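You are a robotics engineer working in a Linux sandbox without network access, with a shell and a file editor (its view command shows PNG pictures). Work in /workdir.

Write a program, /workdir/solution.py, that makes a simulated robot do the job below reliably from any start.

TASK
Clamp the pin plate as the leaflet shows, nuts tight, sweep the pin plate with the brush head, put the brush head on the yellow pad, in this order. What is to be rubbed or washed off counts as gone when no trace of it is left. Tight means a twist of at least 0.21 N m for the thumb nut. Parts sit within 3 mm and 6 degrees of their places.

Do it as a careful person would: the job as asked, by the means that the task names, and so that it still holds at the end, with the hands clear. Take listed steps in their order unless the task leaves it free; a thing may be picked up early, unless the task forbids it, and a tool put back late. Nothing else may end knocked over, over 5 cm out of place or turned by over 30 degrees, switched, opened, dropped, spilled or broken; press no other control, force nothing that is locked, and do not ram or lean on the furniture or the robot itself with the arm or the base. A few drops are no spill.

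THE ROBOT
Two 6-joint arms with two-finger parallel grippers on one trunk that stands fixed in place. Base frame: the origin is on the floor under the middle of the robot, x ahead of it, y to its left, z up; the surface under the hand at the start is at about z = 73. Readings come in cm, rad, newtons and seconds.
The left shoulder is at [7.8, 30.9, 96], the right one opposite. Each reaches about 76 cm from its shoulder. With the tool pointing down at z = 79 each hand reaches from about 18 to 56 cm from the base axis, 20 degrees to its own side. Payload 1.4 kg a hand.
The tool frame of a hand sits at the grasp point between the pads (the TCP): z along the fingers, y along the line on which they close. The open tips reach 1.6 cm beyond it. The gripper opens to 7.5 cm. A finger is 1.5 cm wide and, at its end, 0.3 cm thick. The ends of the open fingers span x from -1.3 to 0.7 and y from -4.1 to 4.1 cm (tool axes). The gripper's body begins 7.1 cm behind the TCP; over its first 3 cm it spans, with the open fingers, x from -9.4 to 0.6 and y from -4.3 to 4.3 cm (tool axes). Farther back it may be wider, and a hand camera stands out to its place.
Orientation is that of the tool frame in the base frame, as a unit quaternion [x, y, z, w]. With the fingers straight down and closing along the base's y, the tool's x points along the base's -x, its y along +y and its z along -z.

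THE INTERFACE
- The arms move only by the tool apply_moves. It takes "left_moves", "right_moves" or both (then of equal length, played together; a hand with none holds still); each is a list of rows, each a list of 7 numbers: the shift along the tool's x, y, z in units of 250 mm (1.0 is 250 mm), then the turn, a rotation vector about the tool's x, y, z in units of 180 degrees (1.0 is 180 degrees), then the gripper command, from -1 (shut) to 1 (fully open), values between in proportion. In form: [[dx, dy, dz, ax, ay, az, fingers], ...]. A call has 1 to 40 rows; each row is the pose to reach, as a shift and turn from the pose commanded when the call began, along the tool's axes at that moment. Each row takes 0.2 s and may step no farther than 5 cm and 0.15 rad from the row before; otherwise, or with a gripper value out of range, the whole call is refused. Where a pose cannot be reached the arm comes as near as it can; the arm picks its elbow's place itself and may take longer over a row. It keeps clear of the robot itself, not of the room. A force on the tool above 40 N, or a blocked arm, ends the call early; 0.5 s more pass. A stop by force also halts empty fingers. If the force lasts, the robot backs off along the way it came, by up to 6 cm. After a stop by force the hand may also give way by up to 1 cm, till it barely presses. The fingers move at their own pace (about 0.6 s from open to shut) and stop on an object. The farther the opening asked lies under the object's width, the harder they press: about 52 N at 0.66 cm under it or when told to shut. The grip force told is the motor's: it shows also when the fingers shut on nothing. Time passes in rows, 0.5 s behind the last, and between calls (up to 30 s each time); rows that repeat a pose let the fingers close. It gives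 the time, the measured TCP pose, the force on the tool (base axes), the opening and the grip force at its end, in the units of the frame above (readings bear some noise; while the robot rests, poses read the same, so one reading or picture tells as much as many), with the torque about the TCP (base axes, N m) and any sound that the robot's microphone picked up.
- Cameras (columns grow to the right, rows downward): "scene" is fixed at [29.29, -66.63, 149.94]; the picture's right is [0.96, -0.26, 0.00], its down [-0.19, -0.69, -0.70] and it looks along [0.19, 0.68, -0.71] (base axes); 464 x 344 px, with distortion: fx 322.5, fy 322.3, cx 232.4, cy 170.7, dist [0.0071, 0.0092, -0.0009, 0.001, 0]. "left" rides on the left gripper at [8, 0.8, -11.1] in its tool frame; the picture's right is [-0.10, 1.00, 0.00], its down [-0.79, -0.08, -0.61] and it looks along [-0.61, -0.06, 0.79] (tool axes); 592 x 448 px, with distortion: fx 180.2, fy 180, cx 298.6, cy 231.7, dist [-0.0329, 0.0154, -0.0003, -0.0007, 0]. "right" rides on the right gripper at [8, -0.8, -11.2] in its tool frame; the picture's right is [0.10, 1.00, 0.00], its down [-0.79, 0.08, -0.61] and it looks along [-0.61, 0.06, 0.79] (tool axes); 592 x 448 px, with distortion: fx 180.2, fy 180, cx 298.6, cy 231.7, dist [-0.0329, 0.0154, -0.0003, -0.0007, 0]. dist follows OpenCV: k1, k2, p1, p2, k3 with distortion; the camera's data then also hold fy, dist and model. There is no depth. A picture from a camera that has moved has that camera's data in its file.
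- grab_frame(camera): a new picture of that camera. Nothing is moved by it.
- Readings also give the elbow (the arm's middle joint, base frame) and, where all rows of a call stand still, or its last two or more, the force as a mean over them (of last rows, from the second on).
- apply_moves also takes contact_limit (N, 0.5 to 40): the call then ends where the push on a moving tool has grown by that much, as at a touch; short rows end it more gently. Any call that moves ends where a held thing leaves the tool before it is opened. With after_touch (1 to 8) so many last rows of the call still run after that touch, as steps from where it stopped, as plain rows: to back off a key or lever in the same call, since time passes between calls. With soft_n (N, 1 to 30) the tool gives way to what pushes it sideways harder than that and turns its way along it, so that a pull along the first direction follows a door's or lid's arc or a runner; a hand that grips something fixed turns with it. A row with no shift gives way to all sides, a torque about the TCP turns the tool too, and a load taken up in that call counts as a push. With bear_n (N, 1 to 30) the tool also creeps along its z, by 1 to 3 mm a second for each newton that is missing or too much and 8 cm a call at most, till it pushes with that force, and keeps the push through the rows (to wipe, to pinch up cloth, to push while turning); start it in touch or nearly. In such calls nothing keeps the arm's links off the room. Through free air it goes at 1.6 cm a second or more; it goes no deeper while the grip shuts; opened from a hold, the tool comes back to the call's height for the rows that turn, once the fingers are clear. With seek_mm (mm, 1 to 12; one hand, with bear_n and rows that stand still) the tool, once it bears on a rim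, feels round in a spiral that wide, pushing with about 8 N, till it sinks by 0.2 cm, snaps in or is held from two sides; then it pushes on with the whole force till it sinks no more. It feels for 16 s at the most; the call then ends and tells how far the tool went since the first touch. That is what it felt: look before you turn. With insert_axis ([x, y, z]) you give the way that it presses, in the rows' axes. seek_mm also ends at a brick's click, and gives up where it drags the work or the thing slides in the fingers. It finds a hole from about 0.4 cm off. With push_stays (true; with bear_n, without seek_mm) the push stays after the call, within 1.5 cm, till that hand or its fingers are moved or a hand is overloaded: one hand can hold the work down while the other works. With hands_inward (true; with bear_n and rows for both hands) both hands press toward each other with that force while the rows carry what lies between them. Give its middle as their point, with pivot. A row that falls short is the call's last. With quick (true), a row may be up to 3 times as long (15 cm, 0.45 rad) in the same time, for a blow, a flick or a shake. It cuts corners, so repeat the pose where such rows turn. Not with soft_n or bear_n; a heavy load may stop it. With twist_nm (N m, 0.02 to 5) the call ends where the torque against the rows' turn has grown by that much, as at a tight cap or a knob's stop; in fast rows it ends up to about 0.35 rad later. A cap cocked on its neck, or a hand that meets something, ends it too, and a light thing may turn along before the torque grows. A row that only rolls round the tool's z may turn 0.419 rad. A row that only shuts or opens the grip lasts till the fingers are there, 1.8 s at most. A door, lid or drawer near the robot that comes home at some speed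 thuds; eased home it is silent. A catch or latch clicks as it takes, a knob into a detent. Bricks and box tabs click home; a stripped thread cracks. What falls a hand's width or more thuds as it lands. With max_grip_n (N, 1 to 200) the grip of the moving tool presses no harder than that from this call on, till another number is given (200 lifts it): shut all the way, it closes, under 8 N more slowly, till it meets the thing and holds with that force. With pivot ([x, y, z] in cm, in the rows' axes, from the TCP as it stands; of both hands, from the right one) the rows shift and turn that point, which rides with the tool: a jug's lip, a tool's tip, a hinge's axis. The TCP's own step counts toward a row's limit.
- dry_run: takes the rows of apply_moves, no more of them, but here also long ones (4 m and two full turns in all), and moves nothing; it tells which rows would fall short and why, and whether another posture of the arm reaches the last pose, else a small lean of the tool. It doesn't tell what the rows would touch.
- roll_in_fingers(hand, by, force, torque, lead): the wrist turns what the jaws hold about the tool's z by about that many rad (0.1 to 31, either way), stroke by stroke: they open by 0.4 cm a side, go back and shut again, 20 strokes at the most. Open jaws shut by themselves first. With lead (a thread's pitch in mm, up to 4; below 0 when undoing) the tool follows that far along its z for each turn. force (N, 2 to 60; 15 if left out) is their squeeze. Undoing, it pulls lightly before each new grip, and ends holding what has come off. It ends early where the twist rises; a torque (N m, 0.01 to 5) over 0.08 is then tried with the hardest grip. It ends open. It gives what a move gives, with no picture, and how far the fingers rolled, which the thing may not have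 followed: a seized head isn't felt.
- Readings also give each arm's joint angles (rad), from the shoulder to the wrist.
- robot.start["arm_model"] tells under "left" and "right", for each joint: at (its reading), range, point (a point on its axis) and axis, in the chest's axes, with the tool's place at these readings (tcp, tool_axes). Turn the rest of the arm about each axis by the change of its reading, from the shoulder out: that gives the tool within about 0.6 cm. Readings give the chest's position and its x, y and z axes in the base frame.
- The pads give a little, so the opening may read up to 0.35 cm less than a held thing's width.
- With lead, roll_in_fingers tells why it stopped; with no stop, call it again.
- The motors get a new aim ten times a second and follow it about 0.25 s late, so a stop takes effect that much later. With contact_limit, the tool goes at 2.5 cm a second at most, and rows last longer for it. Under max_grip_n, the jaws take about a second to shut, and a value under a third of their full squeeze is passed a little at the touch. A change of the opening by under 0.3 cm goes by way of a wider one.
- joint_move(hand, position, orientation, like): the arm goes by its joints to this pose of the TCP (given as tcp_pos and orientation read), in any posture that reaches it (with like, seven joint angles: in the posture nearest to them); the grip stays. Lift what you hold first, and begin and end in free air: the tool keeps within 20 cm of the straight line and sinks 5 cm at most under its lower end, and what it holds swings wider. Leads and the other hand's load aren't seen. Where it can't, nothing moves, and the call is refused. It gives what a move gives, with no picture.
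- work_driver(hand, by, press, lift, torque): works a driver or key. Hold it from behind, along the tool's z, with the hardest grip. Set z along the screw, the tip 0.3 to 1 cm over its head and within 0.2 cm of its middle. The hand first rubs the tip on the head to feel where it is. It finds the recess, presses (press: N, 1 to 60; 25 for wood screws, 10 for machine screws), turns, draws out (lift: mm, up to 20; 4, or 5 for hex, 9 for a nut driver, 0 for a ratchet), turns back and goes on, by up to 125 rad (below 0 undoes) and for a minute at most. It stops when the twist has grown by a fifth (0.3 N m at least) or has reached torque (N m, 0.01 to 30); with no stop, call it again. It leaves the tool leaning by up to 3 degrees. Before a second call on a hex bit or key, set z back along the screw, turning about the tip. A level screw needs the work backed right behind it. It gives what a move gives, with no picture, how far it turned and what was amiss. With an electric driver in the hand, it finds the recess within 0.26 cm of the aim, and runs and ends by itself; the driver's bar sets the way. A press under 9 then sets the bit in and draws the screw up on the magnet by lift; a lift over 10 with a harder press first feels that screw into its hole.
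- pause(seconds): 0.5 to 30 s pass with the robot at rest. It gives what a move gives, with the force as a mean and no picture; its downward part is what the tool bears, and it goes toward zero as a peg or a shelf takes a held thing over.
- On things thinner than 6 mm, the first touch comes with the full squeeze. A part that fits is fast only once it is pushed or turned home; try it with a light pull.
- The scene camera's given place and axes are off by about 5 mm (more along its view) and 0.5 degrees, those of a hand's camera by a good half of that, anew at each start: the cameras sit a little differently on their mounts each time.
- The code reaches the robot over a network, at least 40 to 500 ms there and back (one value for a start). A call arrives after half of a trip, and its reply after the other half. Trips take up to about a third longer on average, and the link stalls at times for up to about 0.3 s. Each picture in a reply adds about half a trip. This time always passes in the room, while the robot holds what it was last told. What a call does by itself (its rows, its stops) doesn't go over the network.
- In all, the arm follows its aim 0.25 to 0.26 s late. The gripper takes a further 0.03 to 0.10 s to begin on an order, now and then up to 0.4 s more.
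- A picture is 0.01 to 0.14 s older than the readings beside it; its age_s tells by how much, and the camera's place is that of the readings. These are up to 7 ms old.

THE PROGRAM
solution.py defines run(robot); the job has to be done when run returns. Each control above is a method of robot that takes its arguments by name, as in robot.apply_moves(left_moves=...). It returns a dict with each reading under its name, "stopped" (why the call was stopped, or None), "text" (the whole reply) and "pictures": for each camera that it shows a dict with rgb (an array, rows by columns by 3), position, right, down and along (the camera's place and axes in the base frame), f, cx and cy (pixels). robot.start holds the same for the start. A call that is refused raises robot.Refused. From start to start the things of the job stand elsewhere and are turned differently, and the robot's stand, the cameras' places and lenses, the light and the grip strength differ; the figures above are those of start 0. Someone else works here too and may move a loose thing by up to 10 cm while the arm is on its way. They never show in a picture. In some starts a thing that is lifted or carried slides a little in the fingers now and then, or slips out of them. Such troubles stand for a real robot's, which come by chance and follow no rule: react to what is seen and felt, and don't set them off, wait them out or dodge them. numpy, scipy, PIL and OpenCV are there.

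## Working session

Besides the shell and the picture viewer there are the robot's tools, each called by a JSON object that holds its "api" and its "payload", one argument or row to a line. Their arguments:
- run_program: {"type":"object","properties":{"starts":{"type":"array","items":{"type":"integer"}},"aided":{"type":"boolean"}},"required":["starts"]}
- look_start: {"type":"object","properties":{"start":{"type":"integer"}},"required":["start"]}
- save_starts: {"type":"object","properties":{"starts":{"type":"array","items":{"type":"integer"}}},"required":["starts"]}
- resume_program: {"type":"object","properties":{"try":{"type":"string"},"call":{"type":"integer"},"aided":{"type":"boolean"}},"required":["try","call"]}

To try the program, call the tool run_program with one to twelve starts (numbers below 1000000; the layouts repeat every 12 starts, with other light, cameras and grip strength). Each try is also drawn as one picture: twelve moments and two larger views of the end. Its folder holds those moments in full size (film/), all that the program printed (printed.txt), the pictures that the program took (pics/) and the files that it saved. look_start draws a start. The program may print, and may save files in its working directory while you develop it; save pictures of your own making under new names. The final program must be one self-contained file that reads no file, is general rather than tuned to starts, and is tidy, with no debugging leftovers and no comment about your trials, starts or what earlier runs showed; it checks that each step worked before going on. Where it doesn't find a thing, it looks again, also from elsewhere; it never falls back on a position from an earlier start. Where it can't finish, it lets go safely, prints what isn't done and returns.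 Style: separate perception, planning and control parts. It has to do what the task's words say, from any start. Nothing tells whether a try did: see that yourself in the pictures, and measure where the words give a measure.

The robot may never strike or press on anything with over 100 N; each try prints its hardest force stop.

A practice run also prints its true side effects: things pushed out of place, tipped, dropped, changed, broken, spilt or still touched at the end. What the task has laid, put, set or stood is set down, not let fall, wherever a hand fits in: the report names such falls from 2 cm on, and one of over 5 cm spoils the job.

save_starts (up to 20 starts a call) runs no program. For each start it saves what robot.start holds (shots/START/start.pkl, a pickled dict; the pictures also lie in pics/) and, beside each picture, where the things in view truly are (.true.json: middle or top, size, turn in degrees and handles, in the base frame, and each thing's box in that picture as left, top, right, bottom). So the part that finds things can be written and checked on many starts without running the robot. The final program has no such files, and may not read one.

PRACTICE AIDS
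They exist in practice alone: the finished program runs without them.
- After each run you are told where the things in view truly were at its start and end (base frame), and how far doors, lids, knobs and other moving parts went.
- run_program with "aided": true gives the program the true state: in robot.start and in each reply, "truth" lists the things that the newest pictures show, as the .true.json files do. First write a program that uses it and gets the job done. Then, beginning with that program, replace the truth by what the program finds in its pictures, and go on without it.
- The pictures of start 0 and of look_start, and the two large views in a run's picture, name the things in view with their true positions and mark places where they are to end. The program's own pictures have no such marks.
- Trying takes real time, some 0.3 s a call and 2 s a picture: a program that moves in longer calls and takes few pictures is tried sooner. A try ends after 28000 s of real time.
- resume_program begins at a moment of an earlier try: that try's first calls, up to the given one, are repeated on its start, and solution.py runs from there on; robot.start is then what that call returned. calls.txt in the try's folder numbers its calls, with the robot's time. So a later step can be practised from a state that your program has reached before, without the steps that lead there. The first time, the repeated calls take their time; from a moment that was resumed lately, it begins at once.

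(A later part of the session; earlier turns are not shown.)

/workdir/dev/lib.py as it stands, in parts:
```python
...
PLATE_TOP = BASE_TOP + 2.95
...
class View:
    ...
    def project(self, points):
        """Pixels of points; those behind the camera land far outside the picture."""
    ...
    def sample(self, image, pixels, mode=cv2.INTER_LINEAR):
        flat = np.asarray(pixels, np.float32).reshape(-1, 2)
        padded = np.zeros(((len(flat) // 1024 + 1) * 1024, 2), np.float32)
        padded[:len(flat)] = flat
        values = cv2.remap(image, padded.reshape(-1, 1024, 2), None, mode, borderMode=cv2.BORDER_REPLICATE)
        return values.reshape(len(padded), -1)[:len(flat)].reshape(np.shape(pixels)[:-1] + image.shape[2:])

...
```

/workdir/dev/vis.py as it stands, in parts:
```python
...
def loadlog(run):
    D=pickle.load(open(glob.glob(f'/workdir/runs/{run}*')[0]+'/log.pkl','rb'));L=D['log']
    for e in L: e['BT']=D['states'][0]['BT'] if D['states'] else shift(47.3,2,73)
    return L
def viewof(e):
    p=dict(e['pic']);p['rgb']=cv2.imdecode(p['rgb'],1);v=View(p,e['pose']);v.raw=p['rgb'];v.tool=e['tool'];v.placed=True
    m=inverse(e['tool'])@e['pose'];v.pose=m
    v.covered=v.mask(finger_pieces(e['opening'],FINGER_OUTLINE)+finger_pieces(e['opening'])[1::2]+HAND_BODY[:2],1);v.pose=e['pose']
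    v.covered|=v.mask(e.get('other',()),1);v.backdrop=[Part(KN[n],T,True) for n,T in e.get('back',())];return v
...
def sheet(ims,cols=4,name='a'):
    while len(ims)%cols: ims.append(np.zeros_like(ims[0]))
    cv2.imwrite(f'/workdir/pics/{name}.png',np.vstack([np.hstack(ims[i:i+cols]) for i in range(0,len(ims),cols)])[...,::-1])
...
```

{"api": "resume_program", "payload": {
  "try": "018_start21",
  "call": 338,
  "aided": true
}}

```text
start 21: the program ran to its end; ended at 886 s after 103 calls; force stops 0; side effects: none; picture: runs/025_start21/film.png
truly, at the start (base frame, cm): locating pin middle [50.6, 38.7, 75.6], turned 128.0 degrees; locating pin middle [59.1, 18.3, 75.6], turned -39.0 degrees; rest button middle [64.9, 10.7, 74.2], turned -11.0 degrees; rest button middle [54.3, 40.0, 75.0], turned 86.0 degrees; stop pin middle [44.4, 43.3, 75.7], turned 134.0 degrees; stop pin middle [61.6, 34.2, 74.9], turned -2.0 degrees; pin plate middle [56.5, -24.8, 74.7], turned -90.0 degrees; heel post middle [66.7, 7.1, 75.5], turned -89.0 degrees; buffer sleeve middle [58.0, -9.7, 75.1], turned -164.0 degrees; strap clamp middle [43.1, -20.4, 74.4], turned 90.0 degrees; thick washer middle [37.4, -19.0, 74.8], turned -90.0 degrees; heel post middle [60.4, -4.9, 76.3], turned -48.0 degrees; buffer sleeve middle [65.0, -19.2, 74.3], turned 178.0 degrees; strap clamp middle [43.1, -33.1, 74.4], turned -90.0 degrees; thick washer middle [37.4, -24.5, 74.8], turned -90.0 degrees; thumb nut middle [37.4, -30.0, 74.6], turned -90.0 degrees
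truly, at the end (base frame, cm): stop pin middle [51.2, 4.8, 77.5], turned 83.0 degrees; stop pin middle [51.2, -0.8, 77.5], turned -39.0 degrees; pin plate middle [47.3, 2.1, 78.9], turned -90.0 degrees; heel post middle [47.3, 15.4, 78.1], turned -119.0 degrees; buffer sleeve middle [47.3, -8.1, 78.1], turned -109.0 degrees; strap clamp middle [47.4, 12.7, 80.4], turned 90.0 degrees; thick washer middle [37.4, -19.0, 74.8], turned -90.0 degrees; heel post middle [47.3, -11.4, 78.1], turned -15.0 degrees; buffer sleeve middle [47.3, 12.2, 78.1], turned -140.0 degrees; strap clamp middle [47.3, -8.7, 80.4], turned -90.0 degrees; thick washer middle [47.4, -8.2, 81.3], turned -77.0 degrees; thumb nut middle [37.4, -30.0, 74.6], turned -90.0 degrees; thumb nut middle [58.5, -39.0, 74.6], turned 71.0 degrees; brush head middle [56.3, 36.4, 78.3], turned -1.0 degrees; yellow pad top [56.3, 36.5, 73.8], turned -90.0 degrees; slotted fixture table middle [47.3, 2.0, 78.5], turned -90.0 degrees
```

```bash
cd /workdir/dev; grep -v 'settle\|refit\|shut \|grasp' ../runs/025_start21/notes.txt | sed 's/np.float64//g;s/  */ /g' | cut -c1-150 | head -60
```

```text
 339 p-1 == t=0 real=3 brush head left 0.5 [ 6.7 27.6 5.3] lean 20 hd 25 pit 20 jaw 0 -> [ 0. 0. 11.2] lean 20 hd -0 pit 20 jaw 0 
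 350 p2 in hand 1 [0.4] mm [-2.3 -0. -0.9] deg [ 0.2 -0.1 1.3] at [ 0.2 0. 11.8] tilt 2 | err mm [ 0.8 0.3 -0.5] true tilt 1
 354 p4 low share 0.13
 355 p5 in hand 1 [0.38] mm [ 0.1 -0.1 0.1] deg [0.1 0.2 0.6] at [ 0.7 -3.8 16.2] tilt 2 | err mm [ 1.7 -3.2 0.3] true tilt 1
 358 p5 down held [-0.05 -4.58 10.9 ] F [3.0, -2.4, 0.6] stop mm [ 0. 0.9 -0.4] deg [0.3 0.4 0.1]
 359 p5 pass 1 held [ 0.3 4.26 11.19] F [1.9, -2.5, 2.0] stop mm [ 2.7 -4. 2.6] deg [-0.8 -0.4 0.3]
 360 p5 pass -1 held [ 0.06 -4.73 11.13] F [-3.3, 2.1, -2.8] stop mm [ 0.5 -0.3 1.9] deg [ 0. -0.2 -0.3]
 361 p5 pass 1 held [-0.04 4.61 11.18] F [0.9, -2.2, 0.6] stop mm [ 1.4 -3.7 2.5] deg [-0.8 -0.4 0.5]
 362 p5 pass -1 held [ 0.11 -4.72 11. ] F [-2.8, 2.6, -2.6] stop mm [ 1.6 -0.5 0.7] deg [ 0.1 -0.2 -0. ]
 363 p6 true (array([ 0.5, -4.9, 11.6]), 2)
 368 p8 low share 0.1
 369 p9 in hand 1 [0.43] mm [ 0.3 0.1 -0.2] deg [0.1 0.8 0.5] at [ 0.7 -3.7 16.5] tilt 2 | err mm [ 1.2 -2.4 0.1] true tilt 1
 372 p9 down held [-0.01 -4.75 10.97] F [3.3, -2.5, 2.2] stop mm [-0.1 -0.6 0.2] deg [ 0.2 -0.1 -0.1]
 373 p9 pass 1 held [ 0.05 4.56 11.27] F [0.8, -2.9, 1.5] stop mm [ 1.7 -4.5 3.4] deg [-1.3 -0.9 0.6]
 374 p9 pass -1 held [ 0.02 -4.81 11.19] F [-2.2, 2.8, -3.1] stop mm [ 1. -1.2 2.5] deg [-0.3 -0.5 -0.1]
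 375 p9 pass 1 held [ 0.07 4.44 11.24] F [1.3, -1.9, 2.8] stop mm [ 2.3 -6.4 3.2] deg [-1.8 -0.9 0.5]
 376 p9 pass -1 held [-0.07 -4.75 11.2 ] F [-3.2, 2.4, -1.5] stop mm [ 0.2 -1.3 2.5] deg [-0.4 -0.5 -0.1]
 377 p10 true (array([ 0.3, -4.9, 11.7]), 3)
 383 p13 low share 0.07
 383 p13 in hand 1 [0.46] mm [ 0.4 -0.1 -0.1] deg [0.1 0.5 0.3] at [ 1.3 -4.1 16.9] tilt 1 | err mm [-2.4 1.3 -7.5] true tilt 3
 386 p13 down held [ 0.13 -4.83 11.14] F [-3.1, 3.3, -2.4] stop mm [ 1.3 -1.2 2. ] deg [-0.2 -0.2 -0.1]
 387 p13 pass 1 held [ 0.05 4.5 11.26] F [-1.4, -0.4, -1.9] stop mm [ 2.7 -7.6 3.4] deg [-2. -0.7 0.6]
 388 p13 pass -1 held [ 0.07 -4.82 11.27] F [-2.7, 1.7, -2.8] stop mm [ 1.3 -2.5 3.4] deg [-0.3 -0.5 -0.1]
 389 p13 pass 1 held [-0.2 5.07 11.23] F [1.2, -1.4, 1.1] stop mm [ 0.7 -4. 3. ] deg [-0.7 -0.4 0.5]
 390 p13 pass -1 held [ 0.04 -4.62 11.16] F [-2.2, 2.0, -2.6] stop mm [ 1.5 -1.2 2.2] deg [-0.5 -0.4 0. ]
 391 p14 true (array([ 0.3, -4.7, 11.6]), 2)
 397 p17 in hand 1 [0.47] mm [ 0.2 0.1 -0.1] deg [-0.2 0.3 0.2] at [ 1.7 -4.4 17.3] tilt 1 | err mm [ 1.6 -0.8 -2.5] true tilt 2
 400 p17 down held [ 0.1 -4.72 11.05] F [-2.3, 1.7, 0.5] stop mm [ 0.9 -0.1 4.1] deg [-0.2 -0.4 -0.3]
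 401 p17 pass 1 held [ 0.35 4.31 11.16] F [2.1, -1.2, 4.0] stop mm [ 4.4 -8.2 5.5] deg [-2.1 -1.1 0.7]
 402 p17 pass -1 held [ 0.11 -4.27 11.04] F [-2.0, 3.3, -0.7] stop mm [2.4 2.5 3.9] deg [ 0.4 -0.7 -0.1]
 403 p17 pass 1 held [ 0.01 4.82 11.16] F [1.6, -2.7, 3.1] stop mm [ 3.5 -5.9 5.4] deg [-1.9 -1.1 0.4]
 404 p17 pass -1 held [-0.03 -4.69 11.05] F [-1.6, 1.3, 0.9] stop mm [1.7 1.4 4.1] deg [ 0.2 -0.8 -0.2]
 405 p18 true (array([ 0. , -4.6, 11.3]), 1)
 411 p21 in hand 1 [0.44] mm [ 0.1 0.2 -0.1] deg [-0.2 -0.1 0.1] at [ 1.4 -4.3 17.5] tilt 1 | err mm [ 1.8 -0.7 -1.3] true tilt 1
 414 p21 down held [ 0.02 -4.65 11.09] F [0.4, -1.7, 5.6] stop mm [0.1 0.5 4.4] deg [ 0.3 -0.1 0.2]
 415 p21 pass 1 held [ 0.09 4.49 11.2 ] F [0.8, -3.2, 3.3] stop mm [ 4.4 -8.2 5.8] deg [-2.3 -1. 0.5]
 416 p21 pass -1 held [-0.09 -4.69 11.04] F [-2.8, 3.1, -0.1] stop mm [0.9 1.2 3.9] deg [ 0.6 -0.6 -0.3]
 417 p21 pass 1 held [-0.01 4.47 11.16] F [1.2, -3.2, 3.9] stop mm [ 3.9 -10. 5.5] deg [-2.2 -1.2 0.3]
 418 p21 pass -1 held [ 0.08 -4.69 11.03] F [-2.1, 3.7, 0.9] stop mm [2.1 1.3 3.8] deg [ 0.5 -0.6 -0.2]
 419 p22 true (array([ 0.1, -4.6, 11.3]), 0)
 424 p24 == t=846 real=426 brush head left 0.4 [ 1.5 -4.2 17.4] lean 20 hd -0 pit 20 jaw 0 -> [ 9. 34.5 5.3] lean 20 hd -0 pit 20 jaw 0 
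 425 p24 watch 9105 8 [-6. 8. 20.]
 428 p26 in hand 2 [0.41, 0.44] mm [ 1.8 0.1 -1.8] deg [0.1 0.6 0.8] at [ 8.6 34.5 6.5] tilt 1 | err mm [-0.4 -0.2 0.7] true tilt 2
 430 p26 lowered left -0.04 True [-1.2, 0.7, 1.9] mm [-0.3 -0.1 -0.4] deg [0. 0.2 0.1]
 434 p28 sits brush head rating 0.63 agreement 0.50 mm [ 0. -0.7 0.1] deg [ 1.2 -0.3 -0.7] at [ 9. 34.5 5.3] tilt 0 | err mm [0. 1. 0.] true tilt 0
```

```bash
cd /workdir/dev; cat > t.py <<'E'
from vis import *
L=loadlog('025_start21');ims=[]
print([(i,round(e['share'],2)) for i,e in enumerate(L)])
g=np.stack(np.meshgrid(np.arange(8,-8,-.05),np.arange(3,-3,-.05)),-1)[...,::-1];g=np.dstack([g,np.full(g.shape[:2],PLATE_TOP)])
for i in (3,4,7,8,11,12,15,16,19,20,23,24,29,30,31):
    if i>=len(L): break
    e=L[i];v=viewof(e);im=v.sample(v.raw,v.project(g));im=np.clip(im*1.6,0,255).astype(np.uint8);cv2.putText(im,f'{i} {e["share"]:.2f}',(3,14),0,.45,(255,255,0),1);ims.append(im)
sheet(ims,3)
a=cv2.imread('/workdir/pics/a.png');b=np.hstack([cv2.resize(viewof(L[i]).raw[...,::-1],(480,363)) for i in (4,5)]);cv2.imwrite('/workdir/pics/a.png',np.vstack([a,b]))
E
OMP_NUM_THREADS=1 python t.py
```

```text
[(0, np.float64(0.67)), (1, np.float64(0.56)), (2, np.float64(0.76)), (3, np.float64(0.74)), (4, np.float64(0.13)), (5, np.float64(0.57)), (6, np.float64(0.72)), (7, np.float64(0.76)), (8, np.float64(0.1)), (9, np.float64(0.55)), (10, np.float64(0.79)), (11, np.float64(0.76)), (12, np.float64(0.71)), (13, np.float64(0.07)), (14, np.float64(0.76)), (15, np.float64(0.76)), (16, np.float64(0.76)), (17, np.float64(0.64)), (18, np.float64(0.79)), (19, np.float64(0.76)), (20, np.float64(0.78)), (21, np.float64(0.77)), (22, np.float64(0.77)), (23, np.float64(0.75)), (24, np.float64(0.78)), (25, np.float64(0.6)), (26, np.float64(0.82)),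 (27, np.float64(0.6)), (28, np.float64(0.82)), (29, np.float64(0.78)), (30, np.float64(0.78)), (31, np.float64(0.79))]
```

```bash
cd /workdir/dev; ls -la . src; wc -l src/*
```

```text
.:
total 2048
drwxr-xr-x 6 agent agent    4096 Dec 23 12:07 .
drwxr-xr-x 7 agent agent    4096 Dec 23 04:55 ..
-rw-r--r-- 1 agent agent    2905 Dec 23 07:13 a.txt
-rw-r--r-- 1 agent agent    2313 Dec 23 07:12 b.txt
-rw-r--r-- 1 agent agent    8969 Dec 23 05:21 ba.py
-rw-r--r-- 1 agent agent     412 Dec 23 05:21 ba2.py
-rw-r--r-- 1 agent agent    2670 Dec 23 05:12 base0.py
-rw-r--r-- 1 agent agent    1100 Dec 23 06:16 col.py
-rw-r--r-- 1 agent agent 1665404 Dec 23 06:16 cols.pkl
-rw-r--r-- 1 agent agent   26707 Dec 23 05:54 db.pkl
-rw-r--r-- 1 agent agent    5309 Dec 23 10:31 dbg.py
-rw-r--r-- 1 agent agent    3642 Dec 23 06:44 det0.pkl
-rw-r--r-- 1 agent agent    3642 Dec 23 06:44 det1.pkl
-rw-r--r-- 1 agent agent    3642 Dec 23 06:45 det10.pkl
-rw-r--r-- 1 agent agent    3642 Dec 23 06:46 det11.pkl
-rw-r--r-- 1 agent agent    3642 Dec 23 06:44 det2.pkl
-rw-r--r-- 1 agent agent    3642 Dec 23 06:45 det3.pkl
-rw-r--r-- 1 agent agent    3642 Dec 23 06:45 det4.pkl
-rw-r--r-- 1 agent agent    3467 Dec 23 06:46 det5.pkl
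-rw-r--r-- 1 agent agent    3642 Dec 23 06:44 det6.pkl
-rw-r--r-- 1 agent agent    3642 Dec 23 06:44 det7.pkl
-rw-r--r-- 1 agent agent    3642 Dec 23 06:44 det8.pkl
-rw-r--r-- 1 agent agent    3642 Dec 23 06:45 det9.pkl
-rw-r--r-- 1 agent agent     896 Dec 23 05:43 e1.py
-rw-r--r-- 1 agent agent     624 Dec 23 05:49 e2.py
-rw-r--r-- 1 agent agent    1287 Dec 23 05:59 e3.py
-rw-r--r-- 1 agent agent     849 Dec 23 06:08 e4.py
-rw-r--r-- 1 agent agent     243 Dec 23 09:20 e5.py
-rw-r--r-- 1 agent agent    3960 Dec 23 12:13 e6.py
-rw-r--r-- 1 agent agent    1687 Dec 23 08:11 e7.py
-rw-r--r-- 1 agent agent     328 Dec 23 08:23 ed.py
-rw-r--r-- 1 agent agent    3590 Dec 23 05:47 fithand.py
-rw-r--r-- 1 agent agent    3072 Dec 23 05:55 fitparts.py
-rw-r--r-- 1 agent agent     791 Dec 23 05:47 fitshape.py
-rw-r--r-- 1 agent agent     475 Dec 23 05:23 fr.py
-rw-r--r-- 1 agent agent     536 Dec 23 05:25 fr2.py
-rw-r--r-- 1 agent agent     764 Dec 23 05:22 kerr.py
-rw-r--r-- 1 agent agent    2436 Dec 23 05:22 kerr2.py
-rw-r--r-- 1 agent agent    2113 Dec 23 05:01 kin0.py
-rw-r--r-- 1 agent agent    2089 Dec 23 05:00 leaf.py
-rw-r--r-- 1 agent agent  111884 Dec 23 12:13 lib.py
-rwxr-xr-x 1 agent agent     628 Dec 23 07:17 mk.sh
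-rw-r--r-- 1 agent agent    3412 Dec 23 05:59 phys.py
-rw-r--r-- 1 agent agent   35178 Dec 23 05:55 po.pkl
-rw-r--r-- 1 agent agent   11017 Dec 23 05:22 poses.pkl
-rw-r--r-- 1 agent agent    1682 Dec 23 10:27 sm.py
drwxr-xr-x 2 agent agent    4096 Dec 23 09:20 src
drwxr-xr-x 2 agent agent    4096 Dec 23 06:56 src_bak1
drwxr-xr-x 2 agent agent    4096 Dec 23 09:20 src_bak2
drwxr-xr-x 2 agent agent    4096 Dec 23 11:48 src_bak3
-rw-r--r-- 1 agent agent     671 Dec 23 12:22 t.py
-rw-r--r-- 1 agent agent    1711 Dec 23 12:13 t2.py
-rw-r--r-- 1 agent agent    1529 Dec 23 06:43 tdet.py
-rw-r--r-- 1 agent agent    1394 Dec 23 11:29 thand.py
-rw-r--r-- 1 agent agent    2272 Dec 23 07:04 tplan.py
-rw-r--r-- 1 agent agent    1832 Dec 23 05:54 truthdb.py
-rw-r--r-- 1 agent agent    2214 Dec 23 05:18 util.py
-rw-r--r-- 1 agent agent    2628 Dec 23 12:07 vis.py
-rw-r--r-- 1 agent agent    4261 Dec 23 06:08 x.py

src:
total 148
drwxr-xr-x 2 agent agent  4096 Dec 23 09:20 .
drwxr-xr-x 6 agent agent  4096 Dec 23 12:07 ..
-rw-r--r-- 1 agent agent   326 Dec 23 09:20 00_head.py
-rw-r--r-- 1 agent agent  3159 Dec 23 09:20 10_geometry.py
-rw-r--r-- 1 agent agent  4394 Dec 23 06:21 20_bench.py
-rw-r--r-- 1 agent agent  1292 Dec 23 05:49 25_hand.py
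-rw-r--r-- 1 agent agent  3847 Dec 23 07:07 27_parts.py
-rw-r--r-- 1 agent agent  2210 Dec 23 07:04 28_relief.py
-rw-r--r-- 1 agent agent  3124 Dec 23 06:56 30_kinematics.py
-rw-r--r-- 1 agent agent 17214 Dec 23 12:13 40_view.py
-rw-r--r-- 1 agent agent  4004 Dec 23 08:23 42_outline.py
-rw-r--r-- 1 agent agent  5522 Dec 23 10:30 44_colour.py
-rw-r--r-- 1 agent agent 13297 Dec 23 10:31 46_detect.py
-rw-r--r-- 1 agent agent  8125 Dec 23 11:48 50_scene.py
-rw-r--r-- 1 agent agent  8138 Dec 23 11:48 55_grips.py
-rw-r--r-- 1 agent agent 14125 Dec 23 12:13 60_plan.py
-rw-r--r-- 1 agent agent  3606 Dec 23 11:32 62_watch.py
-rw-r--r-- 1 agent agent  7947 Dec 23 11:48 70_arm.py
-rw-r--r-- 1 agent agent 13321 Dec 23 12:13 80_job.py
    13 src/00_head.py
   103 src/10_geometry.py
    96 src/20_bench.py
    27 src/25_hand.py
    83 src/27_parts.py
    49 src/28_relief.py
    62 src/30_kinematics.py
   335 src/40_view.py
    77 src/42_outline.py
    97 src/44_colour.py
   232 src/46_detect.py
   146 src/50_scene.py
   159 src/55_grips.py
   292 src/60_plan.py
    58 src/62_watch.py
   186 src/70_arm.py
   264 src/80_job.py
  2279 total
```

View /workdir/pics/a.png

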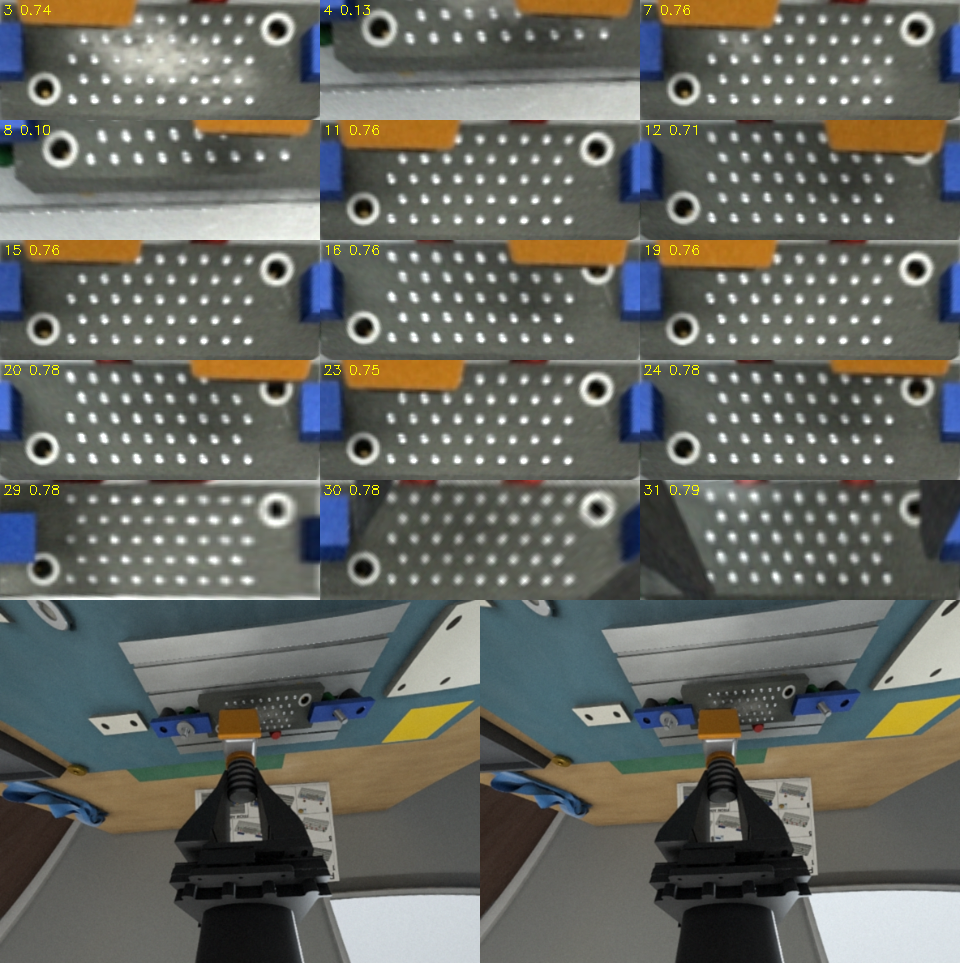

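```bash
cd /workdir/dev/src; cat 00_head.py 10_geometry.py 20_bench.py 25_hand.py 27_parts.py 28_relief.py 30_kinematics.py
```

```text
"""Clamps the pin plate as the leaflet shows, sweeps it, and puts the brush head on the pad."""

import copy
import functools
import itertools
from dataclasses import dataclass, field

import cv2
import numpy as np
from scipy.spatial import ConvexHull
from scipy.spatial.transform import Rotation
from scipy.stats import qmc

# --------------------------------------------------------------------------------------
# Geometry. Lengths are in cm, angles in rad, poses are 4 x 4 matrices (or stacks of them).
# --------------------------------------------------------------------------------------

UP = np.array([0.0, 0.0, 1.0])


def first(entry):
    return entry[0]


def unit(vector):
    vector = np.asarray(vector, float)
    return vector / (np.linalg.norm(vector, axis=-1, keepdims=True) + 1e-12)


def length(vector):
    return np.linalg.norm(vector, axis=-1)


def shift(x=0.0, y=0.0, z=0.0):
    x, y, z = np.broadcast_arrays(x, y, z)
    pose = np.tile(np.eye(4), x.shape + (1, 1))
    pose[..., :3, 3] = np.stack([x, y, z], -1)
    return pose


def turn(axis, angle):
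    """A turn about the axis "x", "y" or "z"."""
    angle = np.asarray(angle, float)
    i, j = {"x": (1, 2), "y": (2, 0), "z": (0, 1)}[axis]
    pose = np.tile(np.eye(4), angle.shape + (1, 1))
    pose[..., i, i] = pose[..., j, j] = np.cos(angle)
    pose[..., j, i] = np.sin(angle)
    pose[..., i, j] = -np.sin(angle)
    return pose


def make_pose(position, rotation):
    pose = np.eye(4)
    pose[:3, :3], pose[:3, 3] = rotation, position
    return pose


def rotation_of(vector):
    return cv2.Rodrigues(np.array(vector, float))[0]


def vector_of(rotation):
    return Rotation.from_matrix(rotation[..., :3, :3]).as_rotvec()


def vector_between(start, end):
    """The rotation vector that turns one direction into another."""
    axis = np.cross(unit(start), unit(end))
    return unit(axis) * np.arctan2(length(axis), unit(start) @ unit(end))


def inverse(pose):
    return np.linalg.inv(pose)


def place(pose, points):
    """Points of the pose's own frame, in the outer frame."""
    return np.asarray(points, float) @ np.swapaxes(pose[..., :3, :3], -1, -2) + (
        pose[..., None, :3, 3] if np.ndim(points) > 1 else pose[..., :3, 3])


def nudged(pose, step):
    """The pose shifted by step[:3] and turned about its own origin by step[3:], in outer axes."""
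    return make_pose(pose[:3, 3] + step[:3], rotation_of(step[3:]) @ pose[:3, :3])


def step_between(start, end):
    return np.r_[end[:3, 3] - start[:3, 3], vector_of(end[:3, :3] @ start[:3, :3].T)]


def straight_path(start, end, stride, swing):
    """Poses after start up to end, at most stride (cm) and swing (rad) apart."""
    step = step_between(start, end)
    count = int(np.ceil(max(length(step[:3]) / stride, length(step[3:]) / swing, 1e-9)))
    return [nudged(start, step * (k + 1) / count) for k in range(count)]


def tool_turn(heading, lean):
    """The tool with level jaws, its fingers leaning from straight down toward the heading."""
    return turn("z", heading) @ turn("y", np.pi - np.asarray(lean, float))


def wrapped(angle):
    return (angle + np.pi) % (2 * np.pi) - np.pi


def ring(radius, z, count=24):
    angle = np.arange(count) * 2 * np.pi / count
    return np.c_[radius * np.cos(angle), radius * np.sin(angle), np.full(count, float(z))]


def corners(*ranges):
    """Every combination of one value from each range."""
    return np.array(list(itertools.product(*ranges)), float)


# --------------------------------------------------------------------------------------
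# What the workplace looks like. The bench frame has its origin on the table under the
# middle of the fixture base, x away from the robot and y along the base.
# --------------------------------------------------------------------------------------

COLOURS = {
    "mat": (62, 98, 108), "wood": (160, 128, 88), "steel": (140, 143, 142), "shade": (70, 78, 78),
    "white": (200, 202, 190), "pad": (200, 170, 30), "sheet": (48, 100, 68), "hole": (50, 50, 50),
    "ring": (190, 160, 70), "floor": (100, 98, 105), "tray": (70, 70, 72),
}
TABLE_HEIGHT = 73.0
MAT_TOP, BASE_TOP, RACK_TOP = 0.8, 3.8, 2.1
BUTTON_HOLES = [(1.5, 5.8), (-1.5, -5.8)]
PIN_HOLES = [(-1.5, 5.8), (1.5, -5.8)]
STOP_HOLES = [(3.9, 2.8), (3.9, -2.8)]
HEEL_HOLES = [(0.0, 13.4), (0.0, -13.4)]
STUDS = [(0.0, 10.2), (0.0, -10.2)]
STUD_RADIUS, STUD_TOP = 0.4, 10.2
LEAFLET_WIDTH, TRAY_TOP = 42.0, 3.0
WASHER_STANDS, STAND_RADIUS, STAND_TOP = [(-9.9, -21.0), (-9.9, -26.5)], 0.65, 1.6


@dataclass
class Patch:
    """A level rectangle (half: its two half sizes) or disc (half: its radius) of one colour."""
    colour: str
    around: str
    centre: tuple
    half: object
    top: float
    block: bool = False

    def covers(self, xy):
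        offset = np.asarray(xy)[..., :2] - self.centre
        return length(offset) < self.half if np.isscalar(self.half) else (np.abs(offset) < self.half).all(-1)

    def rim(self):
        """Points on the rim and its outward normals there."""
        if np.isscalar(self.half):
            outward = ring(1.0, 0.0, 12)
            return (*self.centre, self.top) + self.half * outward, outward
        points, normals = [], []
        for axis, sign in itertools.product((0, 1), (-1, 1)):
            count = int(np.clip(2 * self.half[1 - axis] / 0.9, 0, 60))
            side = np.zeros((count, 3))
            side[:, axis] = sign * self.half[axis]
            side[:, 1 - axis] = np.linspace(-1, 1, count + 2)[1:-1] * self.half[1 - axis]
            points.append(side + (*self.centre, self.top))
            normals.append(np.tile(sign * np.eye(3)[axis], (count, 1)))
        return np.vstack(points), np.vstack(normals)


TABLE = Patch("wood", "floor", (17.6, 0.0), (40.0, 70.0), 0.0)
SHEET = Patch("sheet", "wood", (9.45, -12.5), (10.0, 19.95), 0.0)
MAT = Patch("mat", "wood", (-2.53, 0.0), (15.97, 42.02), MAT_TOP - 0.1)
PAD = Patch("pad", "mat", (9.0, 34.5), (3.85, 5.1), MAT_TOP)
BASE = Patch("steel", "mat", (0.0, 0.0), (8.0, 15.2), BASE_TOP, True)
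RACKS = [Patch("white", "mat", (-2.5, 29.0), (4.3, 7.3), RACK_TOP, True),
         Patch("white", "mat", (1.7, -23.5), (1.6, 4.1), RACK_TOP, True)]
RACK_HOLES = [(-2.5 + x, 29.0 + y) for x in (-3, 3) for y in (-6, 0, 6)]
POST_RACK_HOLES = [(1.7, -21.0), (1.7, -26.0)]
PATCHES = [
    TABLE, SHEET, MAT, PAD, Patch("white", "mat", (-17.3, 0.0), (0.75, 5.55), MAT_TOP), BASE, *RACKS,
    *[Patch("hole", "steel", (x, 0.0), (0.2, 14.5), BASE_TOP) for x in (-6, -3, 3, 6)],
    *[Patch("ring", "steel", xy, 0.93, BASE_TOP) for xy in PIN_HOLES],
    *[Patch("hole", "steel", xy, 0.34, BASE_TOP) for xy in BUTTON_HOLES + STOP_HOLES],
    *[Patch("hole", "steel", xy, 0.45, BASE_TOP) for xy in HEEL_HOLES],
    *[Patch("hole", "white", xy, 0.38, RACK_TOP) for xy in RACK_HOLES],
    *[Patch("hole", "white", xy, 0.46, RACK_TOP) for xy in POST_RACK_HOLES],
]
BLOCKS = [patch for patch in PATCHES if patch.block]


def patch_at(xy):
    """Index of the uppermost patch at each place."""
    index = np.zeros(np.shape(xy)[:-1], int)
    for k, patch in enumerate(PATCHES):
        index[patch.covers(xy)] = k
    return index


def bench_edges():
    """Edge points, outward normals, the colours inside and outside, and which edges top a wall."""
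    rows = []
    for k, patch in enumerate(PATCHES):
        points, normals = patch.rim()
        keep = (patch_at(points - 0.1 * normals) == k) & ((patch is not TABLE) | (normals[:, 0] < 0))
        beyond = patch_at(points + 0.1 * normals)
        for point, normal, other in zip(points[keep], normals[keep], beyond[keep]):
            around = PATCHES[other].colour if PATCHES[other] is SHEET else patch.around
            rows.append((point, normal, COLOURS[patch.colour], COLOURS[around], patch.block))
    return [np.array(column) for column in zip(*rows)]


BENCH_EDGES = bench_edges()

# The hand, as convex pieces in the tool frame. A finger is given by its cross sections,
# each as z, the range in x, and the range in y counted from its pad.
FULL_OPENING = 7.5
FINGERTIP = 1.6
CAMERA_MOUNT = {
    "left": make_pose((8.0, 0.8, -11.11), rotation_of(np.radians((-28.45, -31.40, 91.77)))),
    "right": make_pose((8.0, -0.8, -11.11), rotation_of(np.radians((-30.53, -27.76, 81.10)))),
}
FINGER_OUTLINE = [(1.57, (-0.59, 0.59), (0, 0.29)), (-0.41, (-2.17, 0.35), (0, 0.76)),
                  (-5.13, (-6.97, 0.75), (0.43, 2.24))]
FINGER_SOLID = [(FINGERTIP, (-0.65, 0.7), (0, 0.32)), (-0.4, (-2.2, 0.7), (0, 0.75)),
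                (-7.1, (-9.2, 0.8), (0, 2.8))]
HAND_BODY = [corners((-9.4, 0.8), (-5.0, 5.0), (-10.1, -7.1)),
             corners((-7.5, -1.3), (-3.1, 3.1), (-21.0, -10.1)),
             corners((-1.3, 9.0), (-1.6, 1.6), (-14.0, -11.6)),
             place(shift(8.0, 0.0, -11.1) @ turn("y", -0.66), corners((-2.2, 2.2), (-3.1, 3.1), (-2.8, 0.2)))]


def finger_pieces(opening, sections=FINGER_SOLID):
    levels = [corners(xs, np.add(ys, opening / 2), [z]) for z, xs, ys in sections]
    return [np.vstack(pair) * (1, sign, 1) for sign in (-1, 1) for pair in zip(levels, levels[1:])]


def hand_pieces(opening):
    return finger_pieces(opening) + HAND_BODY


def cone(low, high, lower, upper=None):
    return np.vstack([ring(lower, low), ring(upper or lower, high)])


def turned(*segments):
    """Convex pieces of a round part from (low, high, radius[, upper radius]), centred on its length."""
    return [cone(*segment) - UP * segments[-1][1] / 2 for segment in segments]


def slab(long, wide, thick):
    return [corners((-long / 2, long / 2), (-wide / 2, wide / 2), (-thick / 2, thick / 2))]


@dataclass(eq=False)
class Kind:
    """A sort of part. Its frame lies in its middle, with z up as it is fitted and x along a slab.

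    tints gives each piece its colour, handle numbers the piece by which it is held, and
    reversible is true where it may be fitted upside down.
    """
    name: str
    count: int
    tints: list
    pieces: list
    handle: int = 0
    round: bool = True
    reversible: bool = False
    mass: float = 0.03

    def __post_init__(self):
        self.tints = self.tints * (len(self.pieces) // len(self.tints))
        self.vertices = np.vstack(self.pieces)
        self.half = self.vertices.max(0)
        self.width = np.ptp(self.pieces[self.handle][:, 1])
        self.radius = length(self.vertices).max()
        self.rim = np.vstack([(piece[:, None] + piece)[np.triu_indices(8)] / 2 if len(piece) == 8 else piece[::2]
                              for piece in self.pieces] + [self.half * UP, -self.half * UP])
        self.planes = [ConvexHull(piece).equations for piece in self.pieces]
        cloud = (qmc.Halton(3, scramble=False).random(6000) * 2 - 1) * self.half
        self.filling = {tint: cloud[self.contains(cloud, tint)][:100] for tint in self.tints}

    def contains(self, points, tint=None):
        """Which points lie inside the part, or inside its pieces of one tint."""
        return np.any([(points @ planes[:, :3].T + planes[:, 3]).max(1) < 0
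                       for planes, own in zip(self.planes, self.tints) if tint in (None, own)], 0)

    def solid(self, pose):
        return [place(pose, piece) for piece in self.pieces]


STEM = 1.25
PEG = ((0, 0.25, 0.2, 0.37), (0.25, STEM, 0.37))
BUTTON = Kind("rest button", 2, ["black"], turned(*PEG, (STEM, 2.4, 0.68)), 2)
PIN = Kind("locating pin", 2, ["brass"], turned(*PEG, (STEM, 2.4, 0.68), (2.4, 3.07, 0.38), (3.07, 3.6, 0.38, 0.15)), 2)
STOP = Kind("stop pin", 2, ["red"], turned(*PEG, (STEM, 3.52, 0.92), (3.52, 3.9, 0.92, 0.73)), 2)
POST = Kind("heel post", 2, ["black"], turned((0, 0.27, 0.31, 0.48), (0.27, STEM, 0.48), (STEM, 4.2, 1.07),
                                              (4.2, 4.7, 0.39), (4.7, 5.0, 0.39, 0.21)), 2)
SLEEVE = Kind("buffer sleeve", 2, ["green"], turned((0, 2.6, 0.88)), reversible=True)
PLATE = Kind("pin plate", 1, ["slate"], slab(16.0, 5.6, 1.8), round=False, mass=0.4)
STRAP = Kind("strap clamp", 2, ["blue"], slab(7.8, 2.3, 1.2), round=False, reversible=True)
WASHER = Kind("thick washer", 2, ["bright"], turned((0, 0.5, 1.12)), reversible=True)
NUT = Kind("thumb nut", 2, ["brass"], turned((0, 0.9, 0.92), (0.9, 1.6, 1.43)), 1)
BRUSH = Kind("brush head", 1, ["grey", "grey", "collar", "orange", "orange"],
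             [corners((-3.1, 3.1), (-1.42, 1.42), (-4.5, 0.0)), cone(0.7, 4.5, 1.35), cone(0.0, 0.7, 1.45),
              corners((-3.5, -3.1), (-1.8, 1.8), (-3.78, 0.25)), corners((3.1, 3.5), (-1.8, 1.8), (-3.78, 0.25))],
             1, round=False, mass=0.1)
KINDS = [BRUSH, PLATE, STRAP, STOP, SLEEVE, POST, NUT, PIN, BUTTON, WASHER]
SOCKETS = {POST: POST_RACK_HOLES + HEEL_HOLES, **dict.fromkeys((BUTTON, PIN, STOP), RACK_HOLES + BUTTON_HOLES + PIN_HOLES + STOP_HOLES)}
PLATE_TOP = BASE_TOP + 2.95
STRAP_STUD_HOLE, STRAP_HEEL_HOLE = (-0.6, 0.0), (2.6, 0.0)


@dataclass(eq=False)
class Part:
    kind: Kind
    pose: np.ndarray
    fitted: bool = False

    @property
    def solid(self):
        return self.kind.solid(self.pose)


class Relief:
    """The height of the topmost surface at each place of the bench."""

    CELL = 0.125
    LOW, HIGH = np.array([-32.0, -70.0]), np.array([48.0, 70.0])
    PLACES = np.stack(np.meshgrid(np.arange(LOW[0], HIGH[0], CELL), np.arange(LOW[1], HIGH[1], CELL), indexing="ij"), -1)

    def __init__(self, heights):
        self.heights, self.wider = heights.astype(np.float32), {}

    @classmethod
    def cells(cls, points):
        index = np.rint((points[..., :2] - cls.LOW) / cls.CELL).astype(int)
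        return tuple(np.clip(index[..., k], 0, cls.PLACES.shape[k] - 1) for k in (0, 1))

    def at(self, points):
        return self.heights[self.cells(np.asarray(points))]

    def covered_with(self, pieces):
        relief = Relief(self.heights)
        for piece in pieces:
            window = tuple(slice(cells.min(), cells.max() + 1) for cells in self.cells(piece))
            planes = ConvexHull(piece).equations
            rise = np.where(np.abs(planes[:, 2]) < 1e-6, 1e-6, planes[:, 2])
            limits = -(self.PLACES[window] @ planes[:, :2].T + planes[:, 3]) / rise
            top, bottom = limits[..., rise > 0].min(-1), limits[..., rise < 0].max(-1)
            relief.heights[window] = np.maximum(relief.heights[window], np.where(top > bottom, top, -np.inf))
        return relief

    def widened(self, margin):
        if margin not in self.wider:
            width = 2 * int(round(margin / self.CELL)) + 1
            disc = cv2.getStructuringElement(cv2.MORPH_ELLIPSE, (width, width))
            self.wider[margin] = Relief(cv2.dilate(self.heights, disc))
        return self.wider[margin]

    def gap(self, poses, points):
        """How high above the relief the points of a body stay, at each of its poses."""
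        placed = place(poses, points)
        return (placed[..., 2] - self.at(placed)).min(-1)


PATCH_MAP = patch_at(Relief.PLACES)
FLOOR = Relief(np.array([MAT_TOP if patch is MAT else patch.top for patch in PATCHES])[PATCH_MAP]).covered_with(
    [cone(0, STAND_TOP, STAND_RADIUS) + (*xy, 0) for xy in WASHER_STANDS])
NOTHING = Relief(np.full(PATCH_MAP.shape, -20.0))
STUD_SOLIDS = [cone(BASE_TOP, STUD_TOP, STUD_RADIUS) + (*xy, 0) for xy in STUDS]


# --------------------------------------------------------------------------------------
# The arm's geometry: both arms in one convention, in the robot's base frame.
# --------------------------------------------------------------------------------------

SIDES = ("left", "right")
ARM_FOOT = {"left": (6.0, 30.0, 96.0), "right": (6.0, -30.0, 96.0)}
ARM_LINKS = [("z", (0, 0, 0)), ("y", (2.0, 0, 0)), ("y", (0, 0, 26.4)), ("y", (-6.0, 0, 24.5)),
             ("x", (0, 0, 7.4)), ("z", (0, 0, 0))]
WRIST_TO_TCP = np.array([4.4, 0.0, 16.63])
JOINT_LOW = np.array([-1.6, -1.53, 0.42, -1.53, -1.53, -2.05])
JOINT_HIGH = np.array([1.6, 2.05, 3.05, 1.53, 1.53, 2.05])


def joint_frames(side, joints):
    """The frames of the six joints, followed by that of the tool."""
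    frames = [shift(*ARM_FOOT[side])]
    for k, (axis, offset) in enumerate(ARM_LINKS):
        frames.append(frames[-1] @ shift(*offset) @ turn(axis, joints[..., k]))
    return frames[1:] + [frames[-1] @ shift(*WRIST_TO_TCP)]


def joints_for(side, tool):
    """Joint angles for tool poses. The arm is stretched toward a pose that lies too far."""
    wrist = tool[..., :3, 3] - tool[..., :3, :3] @ WRIST_TO_TCP - ARM_FOOT[side]
    heading = np.arctan2(wrist[..., 1], wrist[..., 0])
    local = turn("z", -heading) @ tool
    pitch = np.arctan2(local[..., 0, 2], local[..., 2, 2]) % (2 * np.pi)
    yaw = -np.arcsin(np.clip(local[..., 1, 2], -1, 1))
    roll = np.arctan2(local[..., 1, 0], local[..., 1, 1])
    (out, _, _), (_, _, upper), (back, _, ahead), (_, _, short) = (link[1] for link in ARM_LINKS[1:5])
    fore = np.hypot(back, ahead)
    u = length(wrist[..., :2]) - out - short * np.sin(pitch)
    v = wrist[..., 2] - short * np.cos(pitch)
    cosine = (u * u + v * v - upper ** 2 - fore ** 2) / (2 * upper * fore)
    bend = np.arccos(np.clip(cosine, -1, 1))
    shoulder = np.arctan2(u, v) - np.arctan2(fore * np.sin(bend), upper + fore * np.cos(bend))
    elbow = bend + np.arctan2(-back, ahead)
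    return np.stack([heading, shoulder, elbow, pitch - shoulder - elbow, yaw, roll], -1)


def slack_of(joints):
    """By how much (rad) joint angles stay inside their ranges."""
    return np.minimum(joints - JOINT_LOW, JOINT_HIGH - joints).min(-1)


def joint_axes(frames):
    """Directions of the joints' axes and points on them."""
    axes = [frame[..., :3, "xyz".index(link[0])] for frame, link in zip(frames, ARM_LINKS)]
    return np.stack(axes, -2), np.stack([frame[..., :3, 3] for frame in frames[:6]], -2)


def gravity_torques(frames, load):
    """Torques (N m) that the arm's weight and a load (kg) at the TCP put on the joints."""
    axes, points = joint_axes(frames)
    _, shoulder, elbow, wrist, hand, _ = np.moveaxis(points, -2, 0)
    masses = [(1.3, (shoulder + elbow) / 2, 2), (1.2, (elbow + wrist) / 2, 3), (0.4, hand, 4),
              (0.9, place(frames[6], (-4.4, 0, -10)), 6), (load, frames[6][..., :3, 3], 6)]
    sideways = np.cross(axes, UP)
    return sum(0.0981 * mass * ((centre[..., None, :] - points) * sideways).sum(-1) * (np.arange(6) < carriers)
               for mass, centre, carriers in masses)
```

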